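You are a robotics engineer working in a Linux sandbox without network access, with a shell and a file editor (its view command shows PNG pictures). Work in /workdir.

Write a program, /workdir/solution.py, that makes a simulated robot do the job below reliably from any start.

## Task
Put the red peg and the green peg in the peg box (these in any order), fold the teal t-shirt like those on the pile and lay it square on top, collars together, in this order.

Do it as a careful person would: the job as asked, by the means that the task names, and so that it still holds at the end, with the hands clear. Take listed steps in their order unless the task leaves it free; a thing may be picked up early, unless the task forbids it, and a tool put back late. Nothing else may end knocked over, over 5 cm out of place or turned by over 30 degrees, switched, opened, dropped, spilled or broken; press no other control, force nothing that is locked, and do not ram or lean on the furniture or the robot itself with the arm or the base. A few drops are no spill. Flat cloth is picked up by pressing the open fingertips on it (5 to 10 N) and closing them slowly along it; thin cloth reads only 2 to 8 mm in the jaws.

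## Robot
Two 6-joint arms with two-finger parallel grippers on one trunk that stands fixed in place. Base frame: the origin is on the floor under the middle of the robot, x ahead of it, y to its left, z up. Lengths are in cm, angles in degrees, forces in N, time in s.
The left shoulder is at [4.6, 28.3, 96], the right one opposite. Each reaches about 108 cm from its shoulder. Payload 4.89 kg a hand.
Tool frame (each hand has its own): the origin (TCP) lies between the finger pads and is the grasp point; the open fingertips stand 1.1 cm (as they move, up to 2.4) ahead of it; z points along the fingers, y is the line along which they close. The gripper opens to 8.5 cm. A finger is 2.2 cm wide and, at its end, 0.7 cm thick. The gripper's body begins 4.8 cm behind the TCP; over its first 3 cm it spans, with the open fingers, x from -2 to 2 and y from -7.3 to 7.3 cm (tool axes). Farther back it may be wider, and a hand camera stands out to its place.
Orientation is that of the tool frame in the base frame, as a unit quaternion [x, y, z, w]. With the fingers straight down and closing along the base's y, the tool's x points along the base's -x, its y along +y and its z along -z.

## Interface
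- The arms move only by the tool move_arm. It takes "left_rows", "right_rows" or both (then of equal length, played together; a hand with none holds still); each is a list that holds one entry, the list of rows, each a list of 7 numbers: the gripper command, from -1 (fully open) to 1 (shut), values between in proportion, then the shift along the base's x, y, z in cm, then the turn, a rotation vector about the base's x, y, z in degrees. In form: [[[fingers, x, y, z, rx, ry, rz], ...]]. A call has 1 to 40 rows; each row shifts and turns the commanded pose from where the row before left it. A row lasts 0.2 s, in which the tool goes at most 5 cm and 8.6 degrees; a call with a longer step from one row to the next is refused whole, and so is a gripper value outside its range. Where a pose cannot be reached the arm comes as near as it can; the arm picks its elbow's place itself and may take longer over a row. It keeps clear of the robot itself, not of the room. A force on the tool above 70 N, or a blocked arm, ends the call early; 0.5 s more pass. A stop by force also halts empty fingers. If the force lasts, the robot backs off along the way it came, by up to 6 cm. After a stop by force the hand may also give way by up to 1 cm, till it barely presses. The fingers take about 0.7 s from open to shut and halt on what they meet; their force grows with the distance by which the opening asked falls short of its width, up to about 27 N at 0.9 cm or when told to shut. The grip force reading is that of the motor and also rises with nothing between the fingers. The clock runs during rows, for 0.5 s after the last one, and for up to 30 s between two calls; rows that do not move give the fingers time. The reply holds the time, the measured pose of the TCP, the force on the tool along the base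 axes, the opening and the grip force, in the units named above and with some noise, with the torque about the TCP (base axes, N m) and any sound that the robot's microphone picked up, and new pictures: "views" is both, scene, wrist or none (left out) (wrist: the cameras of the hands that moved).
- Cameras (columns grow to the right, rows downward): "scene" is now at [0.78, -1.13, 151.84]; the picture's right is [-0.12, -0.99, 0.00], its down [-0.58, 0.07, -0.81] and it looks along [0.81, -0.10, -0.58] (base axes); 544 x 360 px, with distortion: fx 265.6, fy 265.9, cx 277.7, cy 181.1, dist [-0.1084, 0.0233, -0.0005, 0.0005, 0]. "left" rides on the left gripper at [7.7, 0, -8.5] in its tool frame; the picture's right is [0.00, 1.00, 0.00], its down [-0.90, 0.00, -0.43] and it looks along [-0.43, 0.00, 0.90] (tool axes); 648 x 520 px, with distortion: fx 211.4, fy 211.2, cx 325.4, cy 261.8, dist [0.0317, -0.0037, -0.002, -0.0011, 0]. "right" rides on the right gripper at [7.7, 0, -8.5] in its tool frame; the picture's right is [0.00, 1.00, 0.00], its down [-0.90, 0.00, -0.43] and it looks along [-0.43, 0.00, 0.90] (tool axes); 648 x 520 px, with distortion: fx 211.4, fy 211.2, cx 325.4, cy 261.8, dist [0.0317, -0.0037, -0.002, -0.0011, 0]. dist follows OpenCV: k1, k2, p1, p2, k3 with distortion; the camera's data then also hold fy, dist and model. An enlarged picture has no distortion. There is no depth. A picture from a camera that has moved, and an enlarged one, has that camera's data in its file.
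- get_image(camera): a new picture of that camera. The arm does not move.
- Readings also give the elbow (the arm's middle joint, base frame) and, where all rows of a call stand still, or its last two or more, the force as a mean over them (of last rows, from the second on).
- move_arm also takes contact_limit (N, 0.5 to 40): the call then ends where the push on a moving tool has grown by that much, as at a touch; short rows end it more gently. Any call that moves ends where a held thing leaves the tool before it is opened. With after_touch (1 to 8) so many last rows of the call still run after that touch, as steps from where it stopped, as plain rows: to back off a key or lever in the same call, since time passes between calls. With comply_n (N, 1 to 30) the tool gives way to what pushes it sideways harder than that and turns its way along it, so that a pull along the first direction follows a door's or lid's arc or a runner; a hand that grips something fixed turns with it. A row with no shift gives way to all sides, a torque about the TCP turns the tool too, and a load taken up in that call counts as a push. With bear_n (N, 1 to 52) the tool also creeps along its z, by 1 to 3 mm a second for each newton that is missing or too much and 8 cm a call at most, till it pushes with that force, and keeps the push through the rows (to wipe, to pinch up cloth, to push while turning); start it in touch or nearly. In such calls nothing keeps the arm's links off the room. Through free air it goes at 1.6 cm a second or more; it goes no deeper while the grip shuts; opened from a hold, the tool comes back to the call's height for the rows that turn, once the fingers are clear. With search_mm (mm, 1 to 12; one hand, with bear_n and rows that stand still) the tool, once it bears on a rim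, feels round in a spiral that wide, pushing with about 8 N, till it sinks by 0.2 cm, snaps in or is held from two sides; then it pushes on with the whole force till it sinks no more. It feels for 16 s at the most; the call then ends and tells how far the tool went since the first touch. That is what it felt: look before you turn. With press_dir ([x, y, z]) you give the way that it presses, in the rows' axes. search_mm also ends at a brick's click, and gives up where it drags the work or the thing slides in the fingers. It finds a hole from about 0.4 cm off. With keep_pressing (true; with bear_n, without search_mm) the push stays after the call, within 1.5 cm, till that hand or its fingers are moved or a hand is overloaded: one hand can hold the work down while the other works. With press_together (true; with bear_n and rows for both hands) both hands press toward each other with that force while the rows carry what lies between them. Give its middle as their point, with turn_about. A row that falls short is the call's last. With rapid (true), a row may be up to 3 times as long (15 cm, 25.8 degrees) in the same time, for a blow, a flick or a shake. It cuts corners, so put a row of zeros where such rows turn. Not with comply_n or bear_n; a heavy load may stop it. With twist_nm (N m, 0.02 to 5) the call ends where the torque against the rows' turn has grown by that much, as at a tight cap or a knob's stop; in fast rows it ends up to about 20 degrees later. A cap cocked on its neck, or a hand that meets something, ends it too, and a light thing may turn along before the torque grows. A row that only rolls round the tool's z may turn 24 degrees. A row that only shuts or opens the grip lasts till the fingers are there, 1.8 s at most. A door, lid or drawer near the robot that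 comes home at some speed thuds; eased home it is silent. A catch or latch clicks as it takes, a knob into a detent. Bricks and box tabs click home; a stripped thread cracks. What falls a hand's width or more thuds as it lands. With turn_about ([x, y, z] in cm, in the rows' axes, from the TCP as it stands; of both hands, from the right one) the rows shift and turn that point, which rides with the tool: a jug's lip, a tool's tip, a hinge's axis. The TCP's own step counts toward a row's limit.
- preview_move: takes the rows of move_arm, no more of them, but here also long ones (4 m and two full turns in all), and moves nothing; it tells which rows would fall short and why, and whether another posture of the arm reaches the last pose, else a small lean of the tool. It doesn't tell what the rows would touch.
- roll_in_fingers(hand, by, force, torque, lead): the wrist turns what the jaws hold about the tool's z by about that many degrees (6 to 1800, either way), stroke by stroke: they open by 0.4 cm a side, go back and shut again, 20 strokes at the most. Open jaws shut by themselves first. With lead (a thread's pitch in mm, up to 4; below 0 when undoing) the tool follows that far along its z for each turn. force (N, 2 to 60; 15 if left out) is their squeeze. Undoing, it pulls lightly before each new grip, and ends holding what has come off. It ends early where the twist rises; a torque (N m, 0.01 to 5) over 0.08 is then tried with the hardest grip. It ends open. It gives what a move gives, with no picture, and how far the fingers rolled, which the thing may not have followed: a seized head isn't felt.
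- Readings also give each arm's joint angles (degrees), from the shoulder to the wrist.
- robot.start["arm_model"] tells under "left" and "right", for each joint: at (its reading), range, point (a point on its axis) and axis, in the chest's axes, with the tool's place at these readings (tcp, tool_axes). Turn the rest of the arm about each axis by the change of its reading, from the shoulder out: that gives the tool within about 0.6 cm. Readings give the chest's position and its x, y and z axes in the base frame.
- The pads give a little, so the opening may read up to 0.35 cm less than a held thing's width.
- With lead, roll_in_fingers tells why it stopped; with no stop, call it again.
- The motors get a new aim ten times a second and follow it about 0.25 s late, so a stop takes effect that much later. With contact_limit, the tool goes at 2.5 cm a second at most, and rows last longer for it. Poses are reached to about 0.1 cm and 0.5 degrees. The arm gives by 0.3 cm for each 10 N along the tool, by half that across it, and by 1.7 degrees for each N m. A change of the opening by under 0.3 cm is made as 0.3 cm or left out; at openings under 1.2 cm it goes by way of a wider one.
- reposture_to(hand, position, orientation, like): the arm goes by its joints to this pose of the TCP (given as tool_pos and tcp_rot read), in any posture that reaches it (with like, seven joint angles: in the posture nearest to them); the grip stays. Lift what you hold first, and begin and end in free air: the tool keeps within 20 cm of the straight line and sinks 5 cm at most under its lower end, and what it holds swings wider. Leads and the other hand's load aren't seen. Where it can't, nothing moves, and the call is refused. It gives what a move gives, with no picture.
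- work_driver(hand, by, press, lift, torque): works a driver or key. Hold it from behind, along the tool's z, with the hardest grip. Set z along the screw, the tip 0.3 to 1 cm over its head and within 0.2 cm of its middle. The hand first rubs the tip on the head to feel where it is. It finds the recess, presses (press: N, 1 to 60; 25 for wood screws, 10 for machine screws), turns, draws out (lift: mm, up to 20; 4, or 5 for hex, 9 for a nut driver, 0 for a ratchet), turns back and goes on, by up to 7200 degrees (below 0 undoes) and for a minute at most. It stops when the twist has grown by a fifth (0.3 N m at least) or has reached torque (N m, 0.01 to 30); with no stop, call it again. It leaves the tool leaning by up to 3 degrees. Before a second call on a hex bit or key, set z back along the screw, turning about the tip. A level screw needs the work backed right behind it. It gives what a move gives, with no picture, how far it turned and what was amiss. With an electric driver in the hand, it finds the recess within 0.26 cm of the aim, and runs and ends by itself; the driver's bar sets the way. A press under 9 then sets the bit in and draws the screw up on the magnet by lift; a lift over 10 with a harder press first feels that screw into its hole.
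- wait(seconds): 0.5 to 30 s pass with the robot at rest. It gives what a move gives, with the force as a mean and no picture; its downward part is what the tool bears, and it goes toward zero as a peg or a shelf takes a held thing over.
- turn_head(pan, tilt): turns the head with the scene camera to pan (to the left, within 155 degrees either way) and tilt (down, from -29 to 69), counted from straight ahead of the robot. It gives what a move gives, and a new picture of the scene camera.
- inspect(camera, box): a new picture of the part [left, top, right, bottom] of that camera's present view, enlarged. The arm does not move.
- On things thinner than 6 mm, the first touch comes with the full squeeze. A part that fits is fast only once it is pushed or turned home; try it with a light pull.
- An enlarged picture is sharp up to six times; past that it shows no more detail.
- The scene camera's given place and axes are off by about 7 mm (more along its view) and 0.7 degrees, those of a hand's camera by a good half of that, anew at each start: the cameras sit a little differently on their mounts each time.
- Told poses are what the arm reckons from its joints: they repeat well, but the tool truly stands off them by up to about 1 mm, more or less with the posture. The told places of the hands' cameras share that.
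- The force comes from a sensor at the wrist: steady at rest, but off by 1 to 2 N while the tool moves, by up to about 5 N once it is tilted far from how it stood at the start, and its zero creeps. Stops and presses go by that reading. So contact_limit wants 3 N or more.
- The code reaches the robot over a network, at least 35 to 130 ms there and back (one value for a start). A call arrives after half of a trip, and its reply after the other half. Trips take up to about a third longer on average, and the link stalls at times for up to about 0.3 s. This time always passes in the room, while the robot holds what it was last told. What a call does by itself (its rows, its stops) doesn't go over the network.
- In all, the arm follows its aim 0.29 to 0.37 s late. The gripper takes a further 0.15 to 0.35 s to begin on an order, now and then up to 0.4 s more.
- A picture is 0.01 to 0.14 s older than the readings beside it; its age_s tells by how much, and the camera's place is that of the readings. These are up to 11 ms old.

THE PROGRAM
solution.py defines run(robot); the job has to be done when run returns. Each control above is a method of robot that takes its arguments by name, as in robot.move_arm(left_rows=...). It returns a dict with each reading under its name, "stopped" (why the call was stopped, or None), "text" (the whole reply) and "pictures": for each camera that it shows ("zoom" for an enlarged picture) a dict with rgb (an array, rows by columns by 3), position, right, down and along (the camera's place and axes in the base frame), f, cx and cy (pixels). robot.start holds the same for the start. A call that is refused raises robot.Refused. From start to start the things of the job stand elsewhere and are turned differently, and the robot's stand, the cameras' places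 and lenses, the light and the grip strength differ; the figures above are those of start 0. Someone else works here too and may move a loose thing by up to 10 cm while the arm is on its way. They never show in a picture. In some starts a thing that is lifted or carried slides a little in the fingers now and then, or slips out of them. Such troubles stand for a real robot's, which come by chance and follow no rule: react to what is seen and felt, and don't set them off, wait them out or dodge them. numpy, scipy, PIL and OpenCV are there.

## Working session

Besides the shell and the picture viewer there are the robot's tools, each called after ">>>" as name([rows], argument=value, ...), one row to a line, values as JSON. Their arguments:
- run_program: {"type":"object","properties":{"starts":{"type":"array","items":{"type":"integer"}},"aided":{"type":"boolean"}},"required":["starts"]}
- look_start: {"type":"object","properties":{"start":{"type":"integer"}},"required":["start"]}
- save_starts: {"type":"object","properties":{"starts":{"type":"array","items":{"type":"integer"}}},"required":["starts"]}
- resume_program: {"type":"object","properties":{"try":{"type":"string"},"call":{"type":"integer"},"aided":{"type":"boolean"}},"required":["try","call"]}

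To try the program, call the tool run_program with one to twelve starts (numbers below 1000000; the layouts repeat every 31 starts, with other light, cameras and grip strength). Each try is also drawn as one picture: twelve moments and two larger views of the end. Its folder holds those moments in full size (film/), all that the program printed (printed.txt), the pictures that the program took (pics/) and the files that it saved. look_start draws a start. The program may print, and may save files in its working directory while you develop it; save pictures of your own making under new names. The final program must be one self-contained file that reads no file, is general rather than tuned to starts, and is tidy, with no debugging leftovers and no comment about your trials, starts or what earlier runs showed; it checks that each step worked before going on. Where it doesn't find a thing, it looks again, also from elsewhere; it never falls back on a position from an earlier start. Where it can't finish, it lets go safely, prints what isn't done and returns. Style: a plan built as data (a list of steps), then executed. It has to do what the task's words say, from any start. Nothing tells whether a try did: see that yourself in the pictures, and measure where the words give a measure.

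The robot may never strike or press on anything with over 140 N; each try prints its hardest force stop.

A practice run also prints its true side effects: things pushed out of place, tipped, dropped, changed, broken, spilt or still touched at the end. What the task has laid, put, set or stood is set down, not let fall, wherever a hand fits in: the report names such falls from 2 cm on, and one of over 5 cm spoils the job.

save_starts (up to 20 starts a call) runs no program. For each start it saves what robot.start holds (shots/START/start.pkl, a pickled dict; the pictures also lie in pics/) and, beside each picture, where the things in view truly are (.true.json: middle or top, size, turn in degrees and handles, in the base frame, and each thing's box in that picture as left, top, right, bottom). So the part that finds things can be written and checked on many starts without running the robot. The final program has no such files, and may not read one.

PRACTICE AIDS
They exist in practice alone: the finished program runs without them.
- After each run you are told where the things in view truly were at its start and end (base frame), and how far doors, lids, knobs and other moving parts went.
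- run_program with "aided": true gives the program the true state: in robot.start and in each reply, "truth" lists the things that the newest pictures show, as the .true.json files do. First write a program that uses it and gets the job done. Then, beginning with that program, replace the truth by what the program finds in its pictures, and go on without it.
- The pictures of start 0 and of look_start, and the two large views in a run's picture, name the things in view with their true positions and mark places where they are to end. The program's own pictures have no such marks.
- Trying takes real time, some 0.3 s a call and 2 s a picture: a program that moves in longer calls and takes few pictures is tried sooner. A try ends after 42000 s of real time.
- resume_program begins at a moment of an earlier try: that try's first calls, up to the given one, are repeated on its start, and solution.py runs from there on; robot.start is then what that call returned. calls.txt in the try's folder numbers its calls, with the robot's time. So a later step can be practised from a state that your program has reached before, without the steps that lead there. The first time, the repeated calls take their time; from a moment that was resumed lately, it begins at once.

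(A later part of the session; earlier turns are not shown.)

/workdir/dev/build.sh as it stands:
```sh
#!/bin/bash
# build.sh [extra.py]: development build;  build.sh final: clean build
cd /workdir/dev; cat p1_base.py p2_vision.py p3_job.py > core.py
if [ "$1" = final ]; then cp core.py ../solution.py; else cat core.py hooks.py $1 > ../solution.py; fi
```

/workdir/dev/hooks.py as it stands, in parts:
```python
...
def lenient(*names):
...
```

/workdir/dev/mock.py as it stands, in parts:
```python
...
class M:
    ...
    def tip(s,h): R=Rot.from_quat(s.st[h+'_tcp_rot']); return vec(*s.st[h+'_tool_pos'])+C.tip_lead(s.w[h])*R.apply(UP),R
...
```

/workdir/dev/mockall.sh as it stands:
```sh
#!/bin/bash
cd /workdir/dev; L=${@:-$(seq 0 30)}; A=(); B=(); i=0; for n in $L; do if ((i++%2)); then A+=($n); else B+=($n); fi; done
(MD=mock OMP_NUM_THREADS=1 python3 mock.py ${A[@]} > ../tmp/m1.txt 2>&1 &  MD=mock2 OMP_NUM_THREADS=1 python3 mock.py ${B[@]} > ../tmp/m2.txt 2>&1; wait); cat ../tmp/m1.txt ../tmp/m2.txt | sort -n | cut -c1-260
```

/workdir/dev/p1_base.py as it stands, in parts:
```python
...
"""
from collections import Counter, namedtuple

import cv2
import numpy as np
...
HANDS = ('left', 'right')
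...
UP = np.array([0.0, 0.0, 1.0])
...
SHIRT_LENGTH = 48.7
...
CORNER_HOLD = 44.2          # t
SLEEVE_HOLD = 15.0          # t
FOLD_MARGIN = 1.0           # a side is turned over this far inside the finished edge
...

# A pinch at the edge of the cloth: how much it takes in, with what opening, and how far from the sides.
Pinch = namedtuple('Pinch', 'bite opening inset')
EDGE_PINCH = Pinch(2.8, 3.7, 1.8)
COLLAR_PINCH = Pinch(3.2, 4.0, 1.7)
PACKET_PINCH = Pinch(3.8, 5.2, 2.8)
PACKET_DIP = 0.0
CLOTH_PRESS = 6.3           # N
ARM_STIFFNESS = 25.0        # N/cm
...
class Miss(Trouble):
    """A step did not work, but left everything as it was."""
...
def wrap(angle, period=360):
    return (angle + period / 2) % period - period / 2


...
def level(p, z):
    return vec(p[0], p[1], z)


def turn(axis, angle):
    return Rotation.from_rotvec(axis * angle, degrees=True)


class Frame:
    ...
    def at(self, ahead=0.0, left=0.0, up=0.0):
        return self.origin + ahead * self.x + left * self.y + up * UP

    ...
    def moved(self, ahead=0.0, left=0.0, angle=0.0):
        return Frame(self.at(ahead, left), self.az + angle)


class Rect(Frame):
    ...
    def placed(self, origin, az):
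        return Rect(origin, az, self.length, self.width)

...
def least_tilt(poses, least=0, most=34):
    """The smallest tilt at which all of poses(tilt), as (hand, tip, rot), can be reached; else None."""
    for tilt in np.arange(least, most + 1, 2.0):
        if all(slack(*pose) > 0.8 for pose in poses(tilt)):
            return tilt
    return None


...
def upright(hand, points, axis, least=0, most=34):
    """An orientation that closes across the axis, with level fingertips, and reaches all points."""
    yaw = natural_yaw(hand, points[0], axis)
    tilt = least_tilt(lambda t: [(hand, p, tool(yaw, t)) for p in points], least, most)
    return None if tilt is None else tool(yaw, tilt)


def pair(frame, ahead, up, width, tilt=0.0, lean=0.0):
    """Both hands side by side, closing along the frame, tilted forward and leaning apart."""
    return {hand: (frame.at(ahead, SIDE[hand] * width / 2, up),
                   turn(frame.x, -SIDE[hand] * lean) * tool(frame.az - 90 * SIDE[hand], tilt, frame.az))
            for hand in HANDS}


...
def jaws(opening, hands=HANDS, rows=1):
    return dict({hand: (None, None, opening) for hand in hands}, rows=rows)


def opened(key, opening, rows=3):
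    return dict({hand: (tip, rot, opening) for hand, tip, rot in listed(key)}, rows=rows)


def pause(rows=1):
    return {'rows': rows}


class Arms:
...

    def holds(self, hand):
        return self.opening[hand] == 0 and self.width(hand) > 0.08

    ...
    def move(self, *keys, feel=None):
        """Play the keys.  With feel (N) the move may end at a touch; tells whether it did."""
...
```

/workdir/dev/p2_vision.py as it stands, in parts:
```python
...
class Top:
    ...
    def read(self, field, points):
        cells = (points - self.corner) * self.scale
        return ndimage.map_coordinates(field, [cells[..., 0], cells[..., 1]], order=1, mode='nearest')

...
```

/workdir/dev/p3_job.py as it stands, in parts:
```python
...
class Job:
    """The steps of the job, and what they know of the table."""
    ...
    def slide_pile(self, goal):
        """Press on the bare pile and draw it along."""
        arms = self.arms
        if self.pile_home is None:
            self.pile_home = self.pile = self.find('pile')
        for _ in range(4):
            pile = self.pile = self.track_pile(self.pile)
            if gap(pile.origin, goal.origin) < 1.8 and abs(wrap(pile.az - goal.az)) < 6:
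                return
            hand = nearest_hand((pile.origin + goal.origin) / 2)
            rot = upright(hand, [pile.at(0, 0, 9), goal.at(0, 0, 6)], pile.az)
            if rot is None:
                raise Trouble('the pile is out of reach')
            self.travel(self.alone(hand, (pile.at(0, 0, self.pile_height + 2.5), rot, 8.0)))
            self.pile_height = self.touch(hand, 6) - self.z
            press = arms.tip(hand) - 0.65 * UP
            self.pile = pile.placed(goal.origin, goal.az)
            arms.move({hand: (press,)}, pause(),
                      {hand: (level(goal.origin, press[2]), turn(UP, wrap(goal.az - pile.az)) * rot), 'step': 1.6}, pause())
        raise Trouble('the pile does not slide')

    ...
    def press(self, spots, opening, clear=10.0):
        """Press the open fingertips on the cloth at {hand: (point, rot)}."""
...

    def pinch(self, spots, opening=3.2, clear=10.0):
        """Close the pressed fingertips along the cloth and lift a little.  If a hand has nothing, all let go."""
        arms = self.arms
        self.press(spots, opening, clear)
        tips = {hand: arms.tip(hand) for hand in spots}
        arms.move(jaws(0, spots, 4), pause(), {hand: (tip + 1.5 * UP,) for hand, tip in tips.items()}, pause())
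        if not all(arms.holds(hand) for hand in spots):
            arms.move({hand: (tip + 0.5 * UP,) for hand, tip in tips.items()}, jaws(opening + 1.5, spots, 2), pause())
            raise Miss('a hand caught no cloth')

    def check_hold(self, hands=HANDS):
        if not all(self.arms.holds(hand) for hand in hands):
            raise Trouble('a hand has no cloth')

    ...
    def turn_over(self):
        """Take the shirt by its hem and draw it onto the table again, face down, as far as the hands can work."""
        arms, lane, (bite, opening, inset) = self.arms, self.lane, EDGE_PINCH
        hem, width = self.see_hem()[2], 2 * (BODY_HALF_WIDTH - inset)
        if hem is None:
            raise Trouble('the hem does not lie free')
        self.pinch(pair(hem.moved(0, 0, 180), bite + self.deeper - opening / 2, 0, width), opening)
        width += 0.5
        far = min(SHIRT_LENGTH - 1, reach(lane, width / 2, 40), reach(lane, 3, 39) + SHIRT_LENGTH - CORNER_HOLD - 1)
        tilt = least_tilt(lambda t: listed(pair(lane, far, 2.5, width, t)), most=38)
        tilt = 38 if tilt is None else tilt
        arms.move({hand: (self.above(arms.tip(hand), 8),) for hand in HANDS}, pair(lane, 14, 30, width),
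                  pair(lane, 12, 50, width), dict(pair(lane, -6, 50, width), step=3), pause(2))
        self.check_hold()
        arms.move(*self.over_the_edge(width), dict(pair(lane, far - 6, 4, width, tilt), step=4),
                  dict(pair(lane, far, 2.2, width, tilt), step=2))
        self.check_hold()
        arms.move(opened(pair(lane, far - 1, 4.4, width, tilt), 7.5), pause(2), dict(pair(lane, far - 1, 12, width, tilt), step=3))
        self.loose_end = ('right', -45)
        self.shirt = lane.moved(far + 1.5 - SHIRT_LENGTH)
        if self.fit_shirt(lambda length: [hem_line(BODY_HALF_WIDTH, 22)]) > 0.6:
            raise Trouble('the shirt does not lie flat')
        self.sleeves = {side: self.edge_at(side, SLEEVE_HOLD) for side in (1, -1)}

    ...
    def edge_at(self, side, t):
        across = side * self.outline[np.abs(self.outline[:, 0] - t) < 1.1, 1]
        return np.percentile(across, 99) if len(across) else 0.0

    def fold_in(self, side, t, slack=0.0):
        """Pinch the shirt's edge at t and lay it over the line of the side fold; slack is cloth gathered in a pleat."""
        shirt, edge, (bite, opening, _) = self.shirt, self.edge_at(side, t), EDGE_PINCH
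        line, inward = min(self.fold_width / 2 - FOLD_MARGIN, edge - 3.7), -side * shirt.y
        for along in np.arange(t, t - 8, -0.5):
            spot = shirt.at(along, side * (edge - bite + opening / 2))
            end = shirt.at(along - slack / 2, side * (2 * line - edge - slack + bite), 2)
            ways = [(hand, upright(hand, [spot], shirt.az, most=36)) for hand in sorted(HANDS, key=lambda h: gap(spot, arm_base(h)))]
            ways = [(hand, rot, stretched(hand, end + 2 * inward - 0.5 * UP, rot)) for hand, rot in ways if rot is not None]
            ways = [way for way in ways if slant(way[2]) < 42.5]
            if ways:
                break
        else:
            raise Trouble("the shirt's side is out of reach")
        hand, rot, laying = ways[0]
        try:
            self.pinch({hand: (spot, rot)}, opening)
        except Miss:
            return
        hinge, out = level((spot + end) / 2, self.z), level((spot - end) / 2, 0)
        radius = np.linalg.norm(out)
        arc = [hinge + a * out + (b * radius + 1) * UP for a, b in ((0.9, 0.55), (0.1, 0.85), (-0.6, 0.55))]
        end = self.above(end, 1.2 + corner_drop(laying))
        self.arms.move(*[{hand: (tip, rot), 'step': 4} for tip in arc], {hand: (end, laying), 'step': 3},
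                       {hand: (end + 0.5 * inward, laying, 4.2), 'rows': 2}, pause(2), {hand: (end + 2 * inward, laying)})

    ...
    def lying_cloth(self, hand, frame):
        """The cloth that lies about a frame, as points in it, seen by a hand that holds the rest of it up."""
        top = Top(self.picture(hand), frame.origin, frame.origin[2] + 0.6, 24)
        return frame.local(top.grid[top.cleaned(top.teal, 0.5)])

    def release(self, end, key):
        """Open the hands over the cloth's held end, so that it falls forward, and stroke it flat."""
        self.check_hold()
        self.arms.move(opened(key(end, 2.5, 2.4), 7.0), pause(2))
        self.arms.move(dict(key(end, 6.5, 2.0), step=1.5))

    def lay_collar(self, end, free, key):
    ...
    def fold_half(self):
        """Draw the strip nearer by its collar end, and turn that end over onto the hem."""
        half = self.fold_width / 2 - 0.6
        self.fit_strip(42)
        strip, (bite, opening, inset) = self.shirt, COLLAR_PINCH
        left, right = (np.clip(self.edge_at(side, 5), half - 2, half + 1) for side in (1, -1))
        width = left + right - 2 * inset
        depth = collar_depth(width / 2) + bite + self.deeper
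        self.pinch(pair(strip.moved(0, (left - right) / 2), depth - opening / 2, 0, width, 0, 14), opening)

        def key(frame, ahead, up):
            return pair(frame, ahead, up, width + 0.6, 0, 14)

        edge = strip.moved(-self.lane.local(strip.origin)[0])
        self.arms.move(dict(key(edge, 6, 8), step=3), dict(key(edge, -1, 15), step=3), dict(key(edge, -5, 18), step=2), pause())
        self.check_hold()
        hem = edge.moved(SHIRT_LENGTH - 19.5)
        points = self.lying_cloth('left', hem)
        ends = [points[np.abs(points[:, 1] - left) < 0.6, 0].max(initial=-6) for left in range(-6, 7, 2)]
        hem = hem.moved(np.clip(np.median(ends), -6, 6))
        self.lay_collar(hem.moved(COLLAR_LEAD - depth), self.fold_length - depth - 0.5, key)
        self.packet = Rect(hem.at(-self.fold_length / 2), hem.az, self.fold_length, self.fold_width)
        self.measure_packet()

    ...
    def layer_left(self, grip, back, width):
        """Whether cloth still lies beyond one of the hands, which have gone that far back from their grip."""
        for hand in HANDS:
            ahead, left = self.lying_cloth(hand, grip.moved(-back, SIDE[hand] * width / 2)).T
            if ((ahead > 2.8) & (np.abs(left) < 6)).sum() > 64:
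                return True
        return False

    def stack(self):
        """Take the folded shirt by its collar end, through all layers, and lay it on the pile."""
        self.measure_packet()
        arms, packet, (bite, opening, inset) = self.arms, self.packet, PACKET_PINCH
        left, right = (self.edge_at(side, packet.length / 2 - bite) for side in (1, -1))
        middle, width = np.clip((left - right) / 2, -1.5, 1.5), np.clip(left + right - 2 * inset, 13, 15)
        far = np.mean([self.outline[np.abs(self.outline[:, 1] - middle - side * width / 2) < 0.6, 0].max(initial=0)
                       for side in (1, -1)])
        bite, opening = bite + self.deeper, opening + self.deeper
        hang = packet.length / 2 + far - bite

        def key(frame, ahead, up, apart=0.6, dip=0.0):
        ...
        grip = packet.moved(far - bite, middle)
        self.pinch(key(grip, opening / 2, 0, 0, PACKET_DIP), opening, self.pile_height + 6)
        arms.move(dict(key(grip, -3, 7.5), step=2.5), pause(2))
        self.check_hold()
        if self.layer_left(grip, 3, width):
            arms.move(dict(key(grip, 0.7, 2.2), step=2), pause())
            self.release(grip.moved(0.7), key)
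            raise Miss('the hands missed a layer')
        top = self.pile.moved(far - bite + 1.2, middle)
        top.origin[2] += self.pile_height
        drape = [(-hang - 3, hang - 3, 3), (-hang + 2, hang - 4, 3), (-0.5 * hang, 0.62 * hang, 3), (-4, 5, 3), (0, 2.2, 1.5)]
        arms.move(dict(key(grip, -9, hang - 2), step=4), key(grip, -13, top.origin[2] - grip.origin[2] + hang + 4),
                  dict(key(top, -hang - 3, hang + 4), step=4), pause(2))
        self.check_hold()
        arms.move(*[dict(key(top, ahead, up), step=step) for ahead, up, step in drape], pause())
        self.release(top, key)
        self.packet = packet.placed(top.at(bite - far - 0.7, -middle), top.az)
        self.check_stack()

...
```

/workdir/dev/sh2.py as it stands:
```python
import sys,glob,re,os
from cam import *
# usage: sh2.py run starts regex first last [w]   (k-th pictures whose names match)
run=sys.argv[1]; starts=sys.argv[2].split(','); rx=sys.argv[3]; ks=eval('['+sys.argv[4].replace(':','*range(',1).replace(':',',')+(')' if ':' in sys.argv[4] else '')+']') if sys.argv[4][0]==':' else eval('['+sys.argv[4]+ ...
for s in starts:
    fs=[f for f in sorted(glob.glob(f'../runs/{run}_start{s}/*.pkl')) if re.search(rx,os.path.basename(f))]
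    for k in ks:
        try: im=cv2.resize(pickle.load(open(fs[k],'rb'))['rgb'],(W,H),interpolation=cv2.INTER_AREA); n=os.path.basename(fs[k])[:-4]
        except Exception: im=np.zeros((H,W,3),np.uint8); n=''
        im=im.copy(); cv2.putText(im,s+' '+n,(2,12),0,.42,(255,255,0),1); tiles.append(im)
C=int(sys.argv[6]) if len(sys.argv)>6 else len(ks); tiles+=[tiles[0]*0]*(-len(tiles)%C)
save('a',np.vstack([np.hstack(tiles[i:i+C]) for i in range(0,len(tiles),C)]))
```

```bash
cd /workdir/dev; rm -f ../tmp/a.png; ls ../runs/016_start16 | sed -n 1,80p | tr '\n' ' '; python3 sh2.py 016 16,9 '^0(8[1-9]|9[0-3])' 0,1,2,3 420; for s in 0 2 5 9 13 16; do grep -h "turn_over.pinch" ../runs/016_start$s/log.txt | cut -c1-160; done
```

```text
001_survey.pkl 002_survey.pkl 004_glance.pkl 005_glance.pkl 007_survey.pkl 011_find.pkl 013_find.pkl 015_take_peg.pkl 020_carry_peg.pkl 025_find.pkl 027_find.pkl 029_find.pkl 031_find.pkl 033_take_peg.pkl 038_carry_peg.pkl 043_find.pkl 045_find.pkl 047_find.pkl 049_find.pkl 051_find.pkl 053_track_pile.pkl 058_track_pile.pkl 060_take_loose_end.pkl 065_z_trail.pkl 067_trail.pkl 072_z_lay_stretched.pkl 074_z_lay_stretched.pkl 076_z_lay_stretched.pkl 078_see_hem.pkl 081_see_hem.pkl 087_z_turn_over.pkl 089_z_turn_over.pkl 092_fit_shirt.pkl 094_take_loose_end.pkl 100_z_trail.pkl 102_trail.pkl 107_z_take_loose_end.pkl 110_z_trail.pkl 112_trail.pkl 118_z_lay_stretched.pkl 120_z_lay_stretched.pkl 122_z_lay_stretched.pkl 124_see_hem.pkl 127_take_loose_end.pkl 132_z_trail.pkl 134_trail.pkl 140_z_lay_stretched.pkl 142_z_lay_stretched.pkl 144_z_lay_stretched.pkl 146_see_hem.pkl 153_z_lay_stretched.pkl 155_z_lay_stretched.pkl 157_z_lay_stretched.pkl 159_see_hem.pkl 162_take_loose_end.pkl 167_z_trail.pkl 169_trail.pkl 175_z_lay_stretched.pkl 177_z_lay_stretched.pkl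 179_z_lay_stretched.pkl 181_see_hem.pkl calls.txt film film.png log.txt pics printed.txt solution.py state000.st state009.st state027.st state045.st state058.st state079.st state092.st state125.st state160.st state182.st 99 turn_over.pinch n7 t164.4 r1345 l[76.2,10.8,77.9] F[1.0,0.0,-1.0] o0.43 r[82.3,-19.4,77.9] F[1.0,0.0,-1.0] o0.35  
233 turn_over.pinch n7 t425.9 r5733 l[72.9,15.8,77.8] F[0.0,-0.0,-0.0] o0.32 r[75.1,-15.0,78.0] F[1.0,0.0,-1.0] o0.00  
234 turn_over.pinch n4 t428.1 r5774 l[73.0,15.8,76.8] F[-0.0,1.0,1.0] o5.25 r[75.0,-15.1,76.9] F[1.0,-0.0,0.0] o5.25  
240 turn_over.pinch n7 t445.4 r6050 l[72.3,15.8,78.0] F[0.0,0.0,1.0] o0.35 r[74.4,-14.9,77.9] F[1.0,-0.0,-1.0] o0.32  
85 turn_over.pinch n7 t132.5 r1186 l[63.2,23.6,78.0] F[0.0,0.0,0.0] o0.33 r[66.5,-7.0,77.9] F[-0.0,0.0,0.0] o0.29  
99 turn_over.pinch n7 t161.0 r1233 l[67.4,11.1,77.8] F[0.0,-0.0,-0.0] o0.39 r[70.0,-19.6,77.8] F[0.0,1.0,-1.0] o0.39  
85 turn_over.pinch n7 t137.3 r1264 l[72.6,15.9,77.8] F[-0.0,-0.0,-0.0] o0.32 r[74.9,-14.8,77.8] F[0.0,0.0,0.0] o0.20  
98 turn_over.pinch n7 t153.8 r1349 l[71.6,1.4,77.8] F[0.0,-0.0,-0.0] o0.37 r[77.6,-28.9,77.8] F[-0.0,0.0,-0.0] o0.28  
286 turn_over.pinch n7 t526.4 r8021 l[67.4,6.3,77.9] F[-1.0,0.0,0.0] o0.39 r[69.6,-24.4,77.9] F[-0.0,1.0,-0.0] o0.32  
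85 turn_over.pinch n7 t135.8 r1220 l[61.9,19.6,77.9] F[1.0,-1.0,-1.0] o0.15 r[64.0,-11.2,78.0] F[-0.0,0.0,-0.0] o0.20  
```

View /workdir/tmp/a.png

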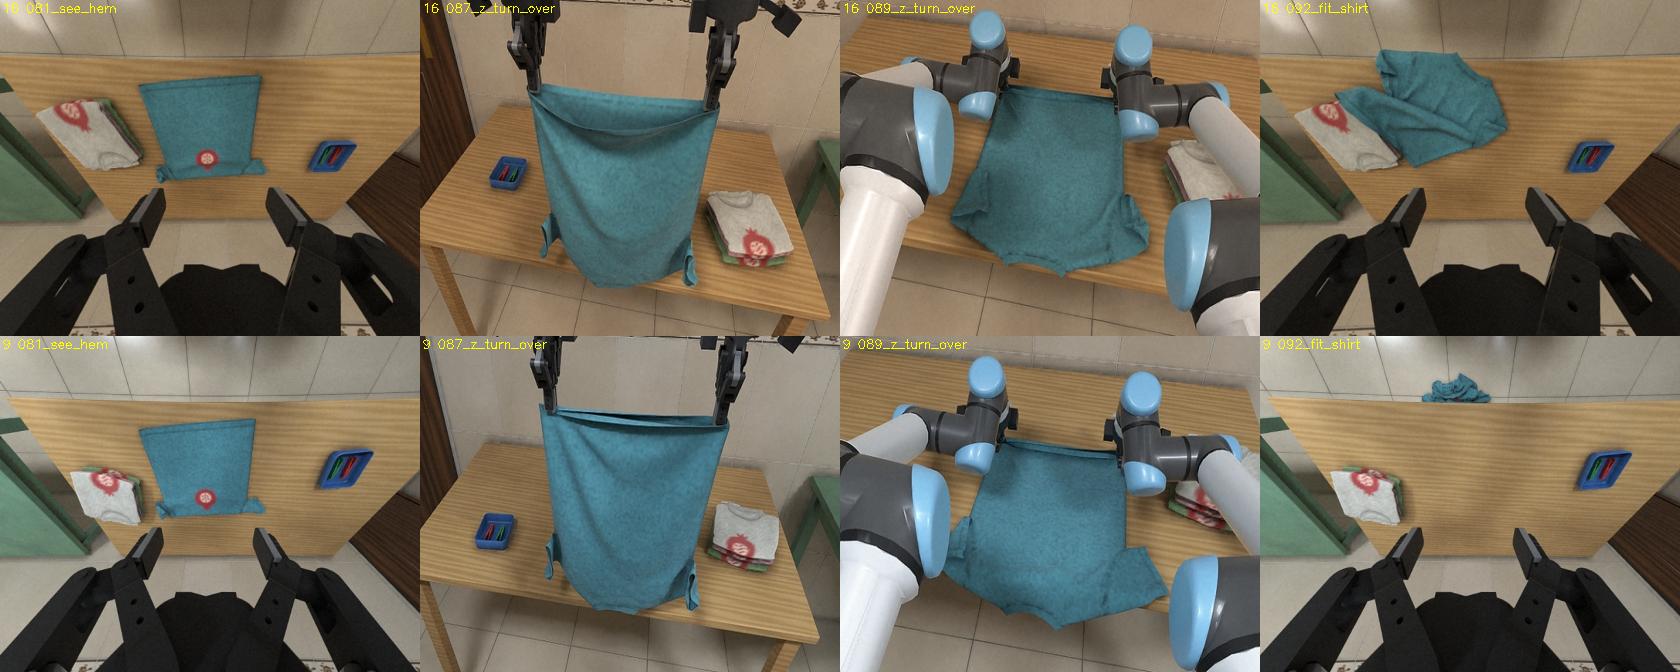

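```bash
cd /workdir/dev; mkdir -p old16; cp p1_base.py p2_vision.py p3_job.py hooks.py v1.py old16/
python3 - <<'E'
import re
a=open('p1_base.py').read(); j=open('p3_job.py').read()
def sub(s,old,new,n=1):
    assert s.count(old)==n,(old,s.count(old)); return s.replace(old,new)
a=sub(a,"from collections import Counter, namedtuple\n","from collections import Counter, namedtuple\nfrom contextlib import suppress\n")
a=sub(a,"SLEEVE_HOLD = 15.0 ","SLEEVE_HOLD = 17.0 ")
a=sub(a,'''# A pinch at the edge of the cloth: how much it takes in, with what opening, and how far from the sides.
Pinch = namedtuple('Pinch', 'bite opening inset')
EDGE_PINCH = Pinch(2.8, 3.7, 1.8)
COLLAR_PINCH = Pinch(3.2, 4.0, 1.7)
PACKET_PINCH = Pinch(3.8, 5.2, 2.8)
PACKET_DIP = 0.0
''','''# A pinch at an edge of the cloth: how much it takes in, with what opening, how far from the sides,
# and the tilt that brings the outer finger down on the table.
Pinch = namedtuple('Pinch', 'bite opening inset tilt', defaults=(0, 0))
SIDE_PINCH = Pinch(2.8, 3.7)
HEM_PINCH = Pinch(3.2, 4.0, 1.8, 4)
COLLAR_PINCH = Pinch(3.2, 4.0, 1.7)
PACKET_PINCH = Pinch(5.0, 6.5, 3.2, 0)
PACKET_DRAW = 1.0
ONE_LAYER, TWO_LAYERS = 0.08, 0.25      # the least that the jaws read with so much cloth in them
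''')
a=sub(a,'''    def holds(self, hand):
        return self.opening[hand] == 0 and self.width(hand) > 0.08''','''    def holds(self, hand, least=ONE_LAYER):
        return self.opening[hand] == 0 and self.width(hand) > least''')
j=sub(j,'''            rot = upright(hand, [pile.at(0, 0, 9), goal.at(0, 0, 6)], pile.az)
''','''            rot = upright(hand, [pile.at(0, 0, 9), goal.at(0, 0, 6)], pile.az, least=8)
''')
j=sub(j,'''            self.pile = pile.placed(goal.origin, goal.az)
            arms.move({hand: (press,)}, pause(),
                      {hand: (level(goal.origin, press[2]), turn(UP, wrap(goal.az - pile.az)) * rot), 'step': 1.6}, pause())
''','''            with suppress(Trouble):
                arms.move({hand: (press,)}, pause(),
                          {hand: (level(goal.origin, press[2]), turn(UP, wrap(goal.az - pile.az)) * rot), 'step': 1.6}, pause())
            self.pile = pile.placed(level(arms.tip(hand), self.z), goal.az)
''')
j=sub(j,'''    def pinch(self, spots, opening=3.2, clear=10.0):
        """Close the pressed fingertips along the cloth and lift a little.  If a hand has nothing, all let go."""
        arms = self.arms
        self.press(spots, opening, clear)
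        tips = {hand: arms.tip(hand) for hand in spots}
        arms.move(jaws(0, spots, 4), pause(), {hand: (tip + 1.5 * UP,) for hand, tip in tips.items()}, pause())
        if not all(arms.holds(hand) for hand in spots):
            arms.move({hand: (tip + 0.5 * UP,) for hand, tip in tips.items()}, jaws(opening + 1.5, spots, 2), pause())
            raise Miss('a hand caught no cloth')
''','''    def pinch(self, spots, opening=3.2, clear=10.0, least=ONE_LAYER, draw=0.0):
        """Close the pressed fingertips along the cloth, drawing them by a shift, and lift a little.

        If a hand has too little, all let go.
        """
        arms = self.arms
        self.press(spots, opening, clear)
        tips = {hand: arms.tip(hand) + draw for hand in spots}
        with suppress(Trouble):
            arms.move(dict({hand: (tip, None, 0) for hand, tip in tips.items()}, rows=round(opening) + 1), pause(),
                      {hand: (tip + 1.5 * UP,) for hand, tip in tips.items()}, pause())
        if arms.reading['stopped'] or not all(arms.holds(hand, least) for hand in spots):
            arms.move({hand: (tip + 0.5 * UP,) for hand, tip in tips.items()}, jaws(opening + 1.5, spots, 2), pause())
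            raise Miss('a hand caught too little cloth')
''')
j=sub(j,"arms, lane, (bite, opening, inset) = self.arms, self.lane, EDGE_PINCH","arms, lane, (bite, opening, inset, tilt) = self.arms, self.lane, HEM_PINCH")
j=sub(j,"        self.pinch(pair(hem.moved(0, 0, 180), bite + self.deeper - opening / 2, 0, width), opening)\n",
"        self.pinch(pair(hem.moved(0, 0, 180), bite - opening / 2, 0.15, width, tilt), opening, least=TWO_LAYERS)\n")
j=sub(j,"shirt, edge, (bite, opening, _) = self.shirt, self.edge_at(side, t), EDGE_PINCH","shirt, edge, (bite, opening, *_) = self.shirt, self.edge_at(side, t), SIDE_PINCH")
j=sub(j,"strip, (bite, opening, inset) = self.shirt, COLLAR_PINCH","strip, (bite, opening, inset, _) = self.shirt, COLLAR_PINCH")
j=sub(j,'''    def release(self, end, key):
        """Open the hands over the cloth's held end, so that it falls forward, and stroke it flat."""
        self.check_hold()
        self.arms.move(opened(key(end, 2.5, 2.4), 7.0), pause(2))
        self.arms.move(dict(key(end, 6.5, 2.0), step=1.5))
''','''    def release(self, end, key, stroke=6.5):
        """Open the hands over the cloth's held end, so that it falls forward, and stroke it flat."""
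        self.check_hold()
        self.arms.move(opened(key(end, 2.5, 2.4), 7.0), pause(2))
        with suppress(Trouble):
            self.arms.move(dict(key(end, stroke, 2.0), step=1.5))
''')
j=sub(j,"dict(key(edge, -5, 18), step=2), pause())","dict(key(edge, -9.5, 18), step=2), pause())")
j=sub(j,"hem = edge.moved(SHIRT_LENGTH - 19.5)","hem = edge.moved(SHIRT_LENGTH - 21.7)")
j=sub(j,"if ((ahead > 2.8) & (np.abs(left) < 6)).sum() > 64:","if ((ahead > back - 0.7) & (np.abs(left) < 4.5)).sum() > 64:")
old=j[j.index("        arms, packet, (bite, opening, inset) = self.arms, self.packet, PACKET_PINCH"):j.index("        top = self.pile.moved(far - bite + 1.2, middle)")]
new='''        arms, packet, (bite, opening, inset, tilt) = self.arms, self.packet, PACKET_PINCH
        left, right = (self.edge_at(side, packet.length / 2 - bite) for side in (1, -1))
        middle, width = np.clip((left - right) / 2, -1.5, 1.5), np.clip(left + right - 2 * inset, 13, 14)
        ends = [self.outline[np.abs(self.outline[:, 1] - middle - side * width / 2) < 0.6, 0].max(initial=0) for side in (1, -1)]
        far, bite, opening = np.mean(ends), bite + self.deeper, opening + self.deeper
        bite += np.clip(np.ptp(ends) / 2, 0, 0.7)
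        hang = packet.length / 2 + far - bite

        def key(frame, ahead, up, apart=0.6, tilt=0.0):
            poses = {}
            for hand in HANDS:
                lean = least_tilt(lambda lean: [(hand, *pair(frame, 3.5, 2, width, -tilt, lean)[hand])], 14) or 34
                poses[hand] = pair(frame, ahead, up, width + apart, -tilt, lean)[hand]
            return poses

        grip = packet.moved(far - bite, middle)
        self.pinch(key(grip, opening / 2, 0.4, 0, tilt), opening, self.pile_height + 6, draw=-PACKET_DRAW * opening / 2 * grip.x)
        arms.move(dict(key(grip, -7, 9), step=2.5), pause(2))
        self.check_hold()
        if self.layer_left(grip, 7, width):
            arms.move(dict(key(grip, 0, 2.2), step=2), pause())
            self.release(grip, key, bite + 2.5)
            raise Miss('the hands missed a layer')
'''
j=j.replace(old,new)
j=sub(j,"        self.release(top, key)\n","        self.release(top, key, bite + 2.5)\n")
j=sub(j,"arms.move(dict(key(grip, -9, hang - 2), step=4)","arms.move(dict(key(grip, -10, hang - 2), step=4)")
open('p1_base.py','w').write(a); open('p3_job.py','w').write(j)
E
./build.sh; time ./mockall.sh 0 2 5 9 13 16; ls; cat mock.py | head -80
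```

```text
0 t246 c110 F([67.5,3.7],-0) 36.70 (2 turn it face down: a hand caught too little cloth|turn it face down: a hand caught too little cloth|turn it face down: the hem doe {} [0.0, 0.0]
2 t219 c96 F([57.7,15.0],0) 41.20 (2 turn it face down: a hand caught too little cloth|turn it face down: a hand caught too little cloth|turn it face down: the hem doe {} [0.0, 0.9]
5 t243 c110 F([62.5,-0.3],0) 43.20 (2 turn it face down: a hand caught too little cloth|turn it face down: a hand caught too little cloth|turn it face down: the hem doe {} [0.0, 0.0]
9 t221 c96 F([67.5,4.2],0) 36.70 (24 turn it face down: a hand caught too little cloth|turn it face down: a hand caught too little cloth|turn it face down: the hem doe {} [0.0, 0.5]
13 t236 c102 F([62.6,-5.0],0) 41.20 (2 turn it face down: a hand caught too little cloth|turn it face down: a hand caught too little cloth|turn it face down: the hem doe {} [0.0, 0.0]
16 t218 c96 F([57.6,9.2],0) 44.20 (24 turn it face down: a hand caught too little cloth|turn it face down: a hand caught too little cloth|turn it face down: the hem doe {} [0.0, 0.5]
base0.py
build.sh
cal.py
cal2.py
cam.py
chain.py
col.py
core.py
e1.py
e2.py
e3.py
e4.py
e5.py
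e6.py
fs.txt
hooks.py
k.py
keys.py
lay.py
lg.py
lib.py
mock.py
mock0.py
mockall.sh
o1.txt
o2.txt
old
old15
old16
opt.py
p1_base.py
p2_vision.py
p3_job.py
sh2.py
sheet.py
t_pk.py
t_reach.py
t_vis.py
tab.py
tv.py
tv2.py
v1.py
v2.py
x.py
import sys,os,pickle,json,io,contextlib,numpy as np,cv2
from scipy.spatial.transform import Rotation as Rot
from lay import layout
import core as C
from core import vec,Frame,Rect,UP,heading,gap,wrap
COL=dict(table=(165,125,80),floor=(150,138,115),teal=(80,130,135),blue=(42,70,108),red=(130,42,30),green=(60,105,55),white=(175,170,150))
HALF=[(2,0),(0,6),(4.6,14.4),(11,26.2),(21.1,20.6),(19.2,17),(46.4,17)]
def sym(h): return h+[(t,-s) for t,s in h[::-1]]
class Refused(Exception): pass
class M:
    Refused=Refused
    def __init__(s,n):
        s.start=pickle.load(open(f'/workdir/shots/{n}/start.pkl','rb')); s.st={k:v for k,v in s.start.items() if k!='pictures'}; s.st['text']=''
        th,o,eu,ev,a=layout(n); s.T=Frame((*o,74),a); s.T=s.T.moved(.5); rng=np.random.default_rng(n); s.rng=rng
        F=lambda t,d=0:Frame((*t['centre'][:2],74),t['yaw']+d)
        s.o=dict(red=F(th['red peg']),green=F(th['green peg']),box=F(th['peg box']),pile=F(th['folded t-shirt'],90) if 'folded t-shirt' in th else s.T.moved(rng.uniform(19,32),rng.uniform(-42,-36),rng.uniform(-24,24)))
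        s.home={k:s.o[k] for k in ('box','pile')}
        s.shirt=[s.T.at(24+a,b,.5) for a,b in ((0,14.6),(6,8),(11.4,3.4),(7,-6),(.6,-13.4),(-6,-8),(-12.4,-3.4),(-7,7))]; s.print=None; s.held={}; s.w={h:8.5 for h in C.HANDS}; s.worst={}; s.folds=0; s.pan=0; s.onpile=None; s.calls=0
    def tip(s,h): R=Rot.from_quat(s.st[h+'_tcp_rot']); return vec(*s.st[h+'_tool_pos'])+C.tip_lead(s.w[h])*R.apply(UP),R
    def hf(s,h): p,R=s.tip(h); return Frame((*p[:2],74),C.azimuth(R.as_matrix()[:,1]))
    def draw(s): s.shirt=[s.S.at(t,x,.5) for t,x in sym(s.form)]
    def stack(s):
        f=sys._getframe(2); d={}
        while f: d.setdefault(f.f_code.co_name,f.f_locals); f=f.f_back
        return d
    def move_arm(s,rapid=False,contact_limit=None,**kw):
        st=s.stack(); hs=[h for h in C.HANDS if h+'_rows' in kw]; n=len(kw[hs[0]+'_rows'][0]); assert 1<=n<=40; s.st['stopped']=None; s.calls+=1
        nm=[k for k in st if k not in ('move','travel','call','f','view','pinch','press')][0]+('~' if 'travel' in st else '')
        job=st['move']['self'] and [v['self'] for v in st.values() if type(v.get('self')).__name__=='Job'][0]
        for i in range(n):
            for h in hs:
                r=kw[h+'_rows'][0][i]; assert np.linalg.norm(r[1:4])<=(15 if rapid else 5) and np.linalg.norm(r[4:])<=(25.8 if rapid else 8.6) and -1<=r[0]<=1,r
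                s.st[h+'_tool_pos']=(vec(*s.st[h+'_tool_pos'])+r[1:4]).tolist(); s.st[h+'_tcp_rot']=(Rot.from_rotvec(r[4:],degrees=True)*Rot.from_quat(s.st[h+'_tcp_rot'])).as_quat()
                w0=s.w[h]; s.w[h]=w=(1-r[0])*4.25; p,R=s.tip(h); m=C.slack(h,p,R)
                if m<-0.15: s.worst[nm+':'+h[0]]=min(s.worst.get(nm+':'+h[0],9),round(m,1))
                cam=p-2.4*R.apply(UP)+R.apply(vec(7.7,0,-8.5))
                if cam[2]<74+3.9 and s.T.local(cam)[0]>-2: s.worst[nm+':cam']=round(cam[2]-74,1)
                onp=(np.abs(s.o['pile'].local(p))<(12,10.7)).all(); floor=80.2 if onp else 74
                def grab(*ks): s.held[h]=[(k,s.hf(h).local(s.o[k].origin),s.o[k].az-s.hf(h).az) for k in ks]
                s.st[h+'_opening']=max(w,s.st[h+'_opening'] if h in s.held and w<.01 else 0)
                if w<.01<=w0:
                    k=[k for k in ('red','green') if gap(s.o[k].origin,p)<1.5 and p[2]<75.3]
                    if k: grab(k[0]); s.st[h+'_opening']=1.4
                    elif 'move_box' in st: grab('box',*[k for k in ('red','green') if gap(s.o[k].origin,s.o['box'].origin)<5]); s.st[h+'_opening']=.3
                    elif 'pinch' in st: grab(); s.st[h+'_opening']=.25
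                if w0<.01<=w and h in s.held:
                    del s.held[h]; L=job.lane
                    PK=sym([(-12,10.4),(12,10.4)])
                    if h=='right' and 'lay_stretched' in st:
                        S=L.moved(51,-3,180+s.rng.uniform(-8,8)); s.shirt=[S.at(t,x,.5) for t,x in sym([(12,0),(12,25),(22.1,20.6),(21.2,17.2),(48.7,17.2)])]; s.print=S.moved(21.7)
                    if h=='right' and 'turn_over' in st:
                        s.print=None; s.S=L.moved(L.local(p)[0]+1-48.7,.5,1); s.form=[(1.1,0),(0,5.5),(4.1,14.4),(9,22),(21.5,17.5),(48.7,17.2)]; s.draw(); s.folds=0
                    if 'fold_in' in st:
                        s.folds+=1
                        if s.folds==2: s.form=[(1.1,0),(0,5.5),(4.1,14.4),(9,22),(21.5,17.5),(25,16),(44,10.2),(48.7,10.2)]; s.draw()
                        if s.folds==4: s.form=[(1.1,0),(0,5.5),(2.2,10.2),(48.7,10.2)]; s.draw()
                    if h=='right' and 'fold_half' in st: s.shirt=[s.S.at(t+17,x,1) for t,x in PK]
                    if h=='right' and 'stack' in st: s.onpile=PK
                    if 'clear_pile' in st: s.onpile=None; s.shirt=[L.at(24+a,6+b,.5) for a,b in ((0,14.6),(6,8),(11.4,3.4),(7,-6),(.6,-13.4),(-6,-8),(-12.4,-3.4),(-7,7))]
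                if 'slide_on' in st and 'press' not in st and 'travel' not in st and h=='left': s.S=Frame(s.S.origin+vec(r[1],r[2],0),s.S.az); s.draw()
                if 'press' in st and 'travel' not in st: s.st[h+'_wrist_force']=[0,0,7.]
                else: s.st[h+'_wrist_force']=[0,0,0.]
                th=np.radians(C.slant(R)); w1=p[2]+26.6*np.cos(th)-10*np.sin(th)-5.7
                if w1<81.2: s.worst[nm+':wrist']=min(s.worst.get(nm+':wrist',99),round(w1-74,1))
                if 'fold_half' in st and h in s.held and p[2]>90: s.shirt=[s.S.at(t,x,.5) for t,x in sym([(5,0),(5,10.4),(29,10.4)])]
                if 'stack' in st and h in s.held and p[2]>80: s.shirt=[s.S.at(t,x,.5) for t,x in sym([(10,0),(10,10.4),(14,10.4)])]
                if 'trail' in st and len(s.held)==1 and h in s.held and p[2]>105: L=job.lane; s.shirt=[L.at(15+a,C.SIDE[h]*(b+(4 if C.SIDE[h]*L.local(p)[1]>15 else 0)),.5) for a,b in ((0,-11),(4,-4),(7,12),(-7,12),(-4,-5))]
                if cam[2]<80.2+2.6 and (np.abs(s.o['pile'].local(cam))<(14.5,13.2)).all(): s.worst[nm+':campile']=round(cam[2]-80.2,1)
                if 'slide_pile' in st and onp and p[2]-C.corner_drop(R)<79.9 and h not in s.held: grab('pile')
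                if 'slide_pile' in st or 'track_pile' in st:
                    if p[2]>81 and h in s.held: del s.held[h]
                for k,l,a in s.held.get(h,[]): s.o[k]=s.hf(h).moved(l[0],l[1],a)
                if contact_limit and p[2]-C.corner_drop(R)<floor: s.st[h+'_tool_pos'][2]+=floor-p[2]+C.corner_drop(R); s.st['stopped']='touch'
            if s.st['stopped']: break
        if 'restore_pile' in st and 'travel' not in st: e=st['restore_pile']['self'].pile; s.o['pile']=Frame(e.origin,e.az).moved(*s.rng.normal(0,.4,2),s.rng.normal(0,1.5))
        s.st['clock']+=n*.2+.7
        return dict(s.st)
    def turn_head(s,pan,tilt): s.pan=pan; return s.get_image('scene')
    def inspect(s,camera,box): return s.get_image(camera)
    def get_image(s,camera):
real	1m4.965s
user	1m50.544s
sys	0m7.378s
```

```bash
cd /workdir/dev; sed -i "s/s.st\[h+'_opening'\]=.25/s.st[h+'_opening']=.35/; s/s.S.at(t+17,x,1)/s.S.at(t+14.8,x,1)/; s/sym(\[(5,0),(5,10.4),(29,10.4)\])/sym([(3,0),(3,10.4),(26,10.4)])/" mock.py; time ./mockall.sh 0 2 5 9 13 16 4 11; sed -n 80,140p mock.py
```

```text
0 t315 c131 F([67.5,3.7],-0) 36.70 (2 Done.| {} [0.0, 0.5]
2 t261 c109 F([57.7,15.0],0) 41.20 (2 Done.| {} [0.0, 1.3]
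4 t249 c103 F([57.7,-5.5],-0) 45.70 ( Done.| {} [0.0, 0.6]
5 t308 c131 F([62.5,-0.3],0) 43.20 (2 Done.| {} [0.0, 0.5]
9 t266 c109 F([67.5,4.2],0) 36.70 (24 Done.| {} [0.0, 0.5]
11 t298 c120 F([62.6,-4.0],0) 41.70 (2 Done.| {} [0.0, 0.2]
13 t298 c120 F([62.6,-5.0],0) 41.20 (2 Done.| {} [0.0, 0.6]
16 t268 c112 F([57.6,9.2],0) 44.20 (24 Done.| {} [0.0, 0.8]
    def get_image(s,camera):
        if camera=='scene': al=heading(s.pan)*.766-UP*.643; rt=heading(s.pan-90); p=dict(position=vec(1,0,151.8),right=rt,down=np.cross(al,rt),along=al,f=266,cx=272,cy=180); W,H=544,360
        else:
            R=Rot.from_quat(s.st[camera+'_tcp_rot']); p=dict(position=vec(*s.st[camera+'_tool_pos'])+R.apply(vec(7.7,0,-8.5)),right=R.apply(vec(0,1,0)),down=R.apply(vec(-.903,0,-.43)),along=R.apply(vec(-.43,0,.903)),f=211,cx=324,cy=260); W,H=648,520
        X,Y=np.meshgrid((np.arange(W)-p['cx'])/p['f'],(np.arange(H)-p['cy'])/p['f']); D=p['along']+X[...,None]*p['right']+Y[...,None]*p['down']; im=np.zeros((H,W,3),np.uint8); im[:]=COL['floor']
        def draw(P,c):
            P=np.array(P); k=(P[0,2]-p['position'][2])/np.minimum(D[...,2],-1e-3); Q=p['position'][:2]+k[...,None]*D[...,:2]; lo=P[:,:2].min(0)-1; sz=((P[:,:2].max(0)+1-lo)*8).astype(int)
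            m=np.zeros(sz[::-1],np.uint8); cv2.fillPoly(m,[((P[:,:2]-lo)*8).round().astype(np.int32)],1); im[cv2.remap(m,((Q-lo)*8).astype(np.float32),None,cv2.INTER_NEAREST)>0]=COL[c]
        rc=lambda f,a,b,h:[f.at(x*a/2,y*b/2,h) for x,y in ((1,1),(-1,1),(-1,-1),(1,-1))]
        draw(rc(s.T.moved(40),80,130,0),'table'); draw(rc(s.o['box'],11,13,3.5),'blue')
        for k in ('red','green'): draw(rc(s.o[k],7.2,1.6,.8),k)
        if not s.onpile: draw(s.shirt,'teal')
        if s.print: draw(rc(s.print,8,8,.5),'red')
        draw(rc(s.o['pile'],23,21.3,5.2),'white'); draw(rc(s.o['pile'].moved(-7.5),7,7,5.2),'red')
        if s.onpile: draw([s.o['pile'].at(a,b,7.2) for a,b in s.onpile],'teal')
        if camera!='scene':
            for sg in (1,-1):
                x=22*s.w[camera]/2; cv2.fillPoly(im,[np.array([(324+sg*a,b) for a,b in ((x-10,300),(x+12,300),(x+240,520),(0,520),(0,420),(x-20,400))],np.int32)],(22,22,22))
        p['rgb']=im; s.st['clock']+=.2; return dict(pictures={camera:p},text='',stopped=None)
if __name__=='__main__':
    D='/workdir/tmp/'+os.environ.get('MD','mock'); os.makedirs(D,exist_ok=True); os.chdir(D)
    for n in sys.argv[1:]:
        os.system('rm -f *.pkl *.st'); g={'__name__':'sol'}; exec(compile(open('/workdir/solution.py').read(),'/workdir/solution.py','exec'),g); m=M(int(n)); out=io.StringIO()
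        with contextlib.redirect_stdout(out): g['run'](m)
        lane=[l.strip() for l in open('log.txt') if 'lane' in l and 'F(' in l] if os.path.exists('log.txt') else ''
        print(n,'t%d c%d'%(m.st['clock'],m.calls),lane and lane[0][5:30],out.getvalue().replace('\n','|')[:130],{k:float(v) for k,v in m.worst.items()},[round(gap(m.o[k].origin,m.home[k].origin),1) for k in m.home],flush=True)
real	1m5.337s
user	1m58.583s
sys	0m7.398s
```

```bash
cd /workdir/dev; python3 - <<'E'
j=open('p3_job.py').read()
old="        self.pinch(pair(hem.moved(0, 0, 180), bite - opening / 2, 0.15, width, tilt), opening, least=TWO_LAYERS)\n"
new="        bite, opening = bite + self.deeper / 2, opening + self.deeper / 2\n"+old
assert old in j; open('p3_job.py','w').write(j.replace(old,new))
E
cat > v1.py <<'E'
def setup(robot):
    HANDPICS[:] = ['turn_over.pinch', 'stack.pinch']
    lenient('fold_sleeves', 'measure_packet', 'check_stack')
    spread, turn_over, left, count = Job.spread, Job.turn_over, Job.layer_left, Counter()
    def new_left(self, *a):
        real = left(self, *a); self.lying_cloth('right', self.packet) if real else 0
        return real
    def new_spread(self):
        count['spread'] += 1
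        if count['spread'] > 2 or count['late']: raise SystemError('enough')
        spread(self); count['late'] = 1
    new_spread.__name__ = 'spread'
    Job.spread, Job.layer_left = new_spread, new_left
E
cat k.py v1.py > x.py; ./build.sh x.py; ./mockall.sh 7 8
```

```text
7 t307 c128 F([67.5,3.7],-0) 36.70 (2 Done.| {} [0.0, 0.2]
8 t253 c104 F([57.6,7.4],-0) 45.20 (2 Done.| {} [0.0, 0.7]
```

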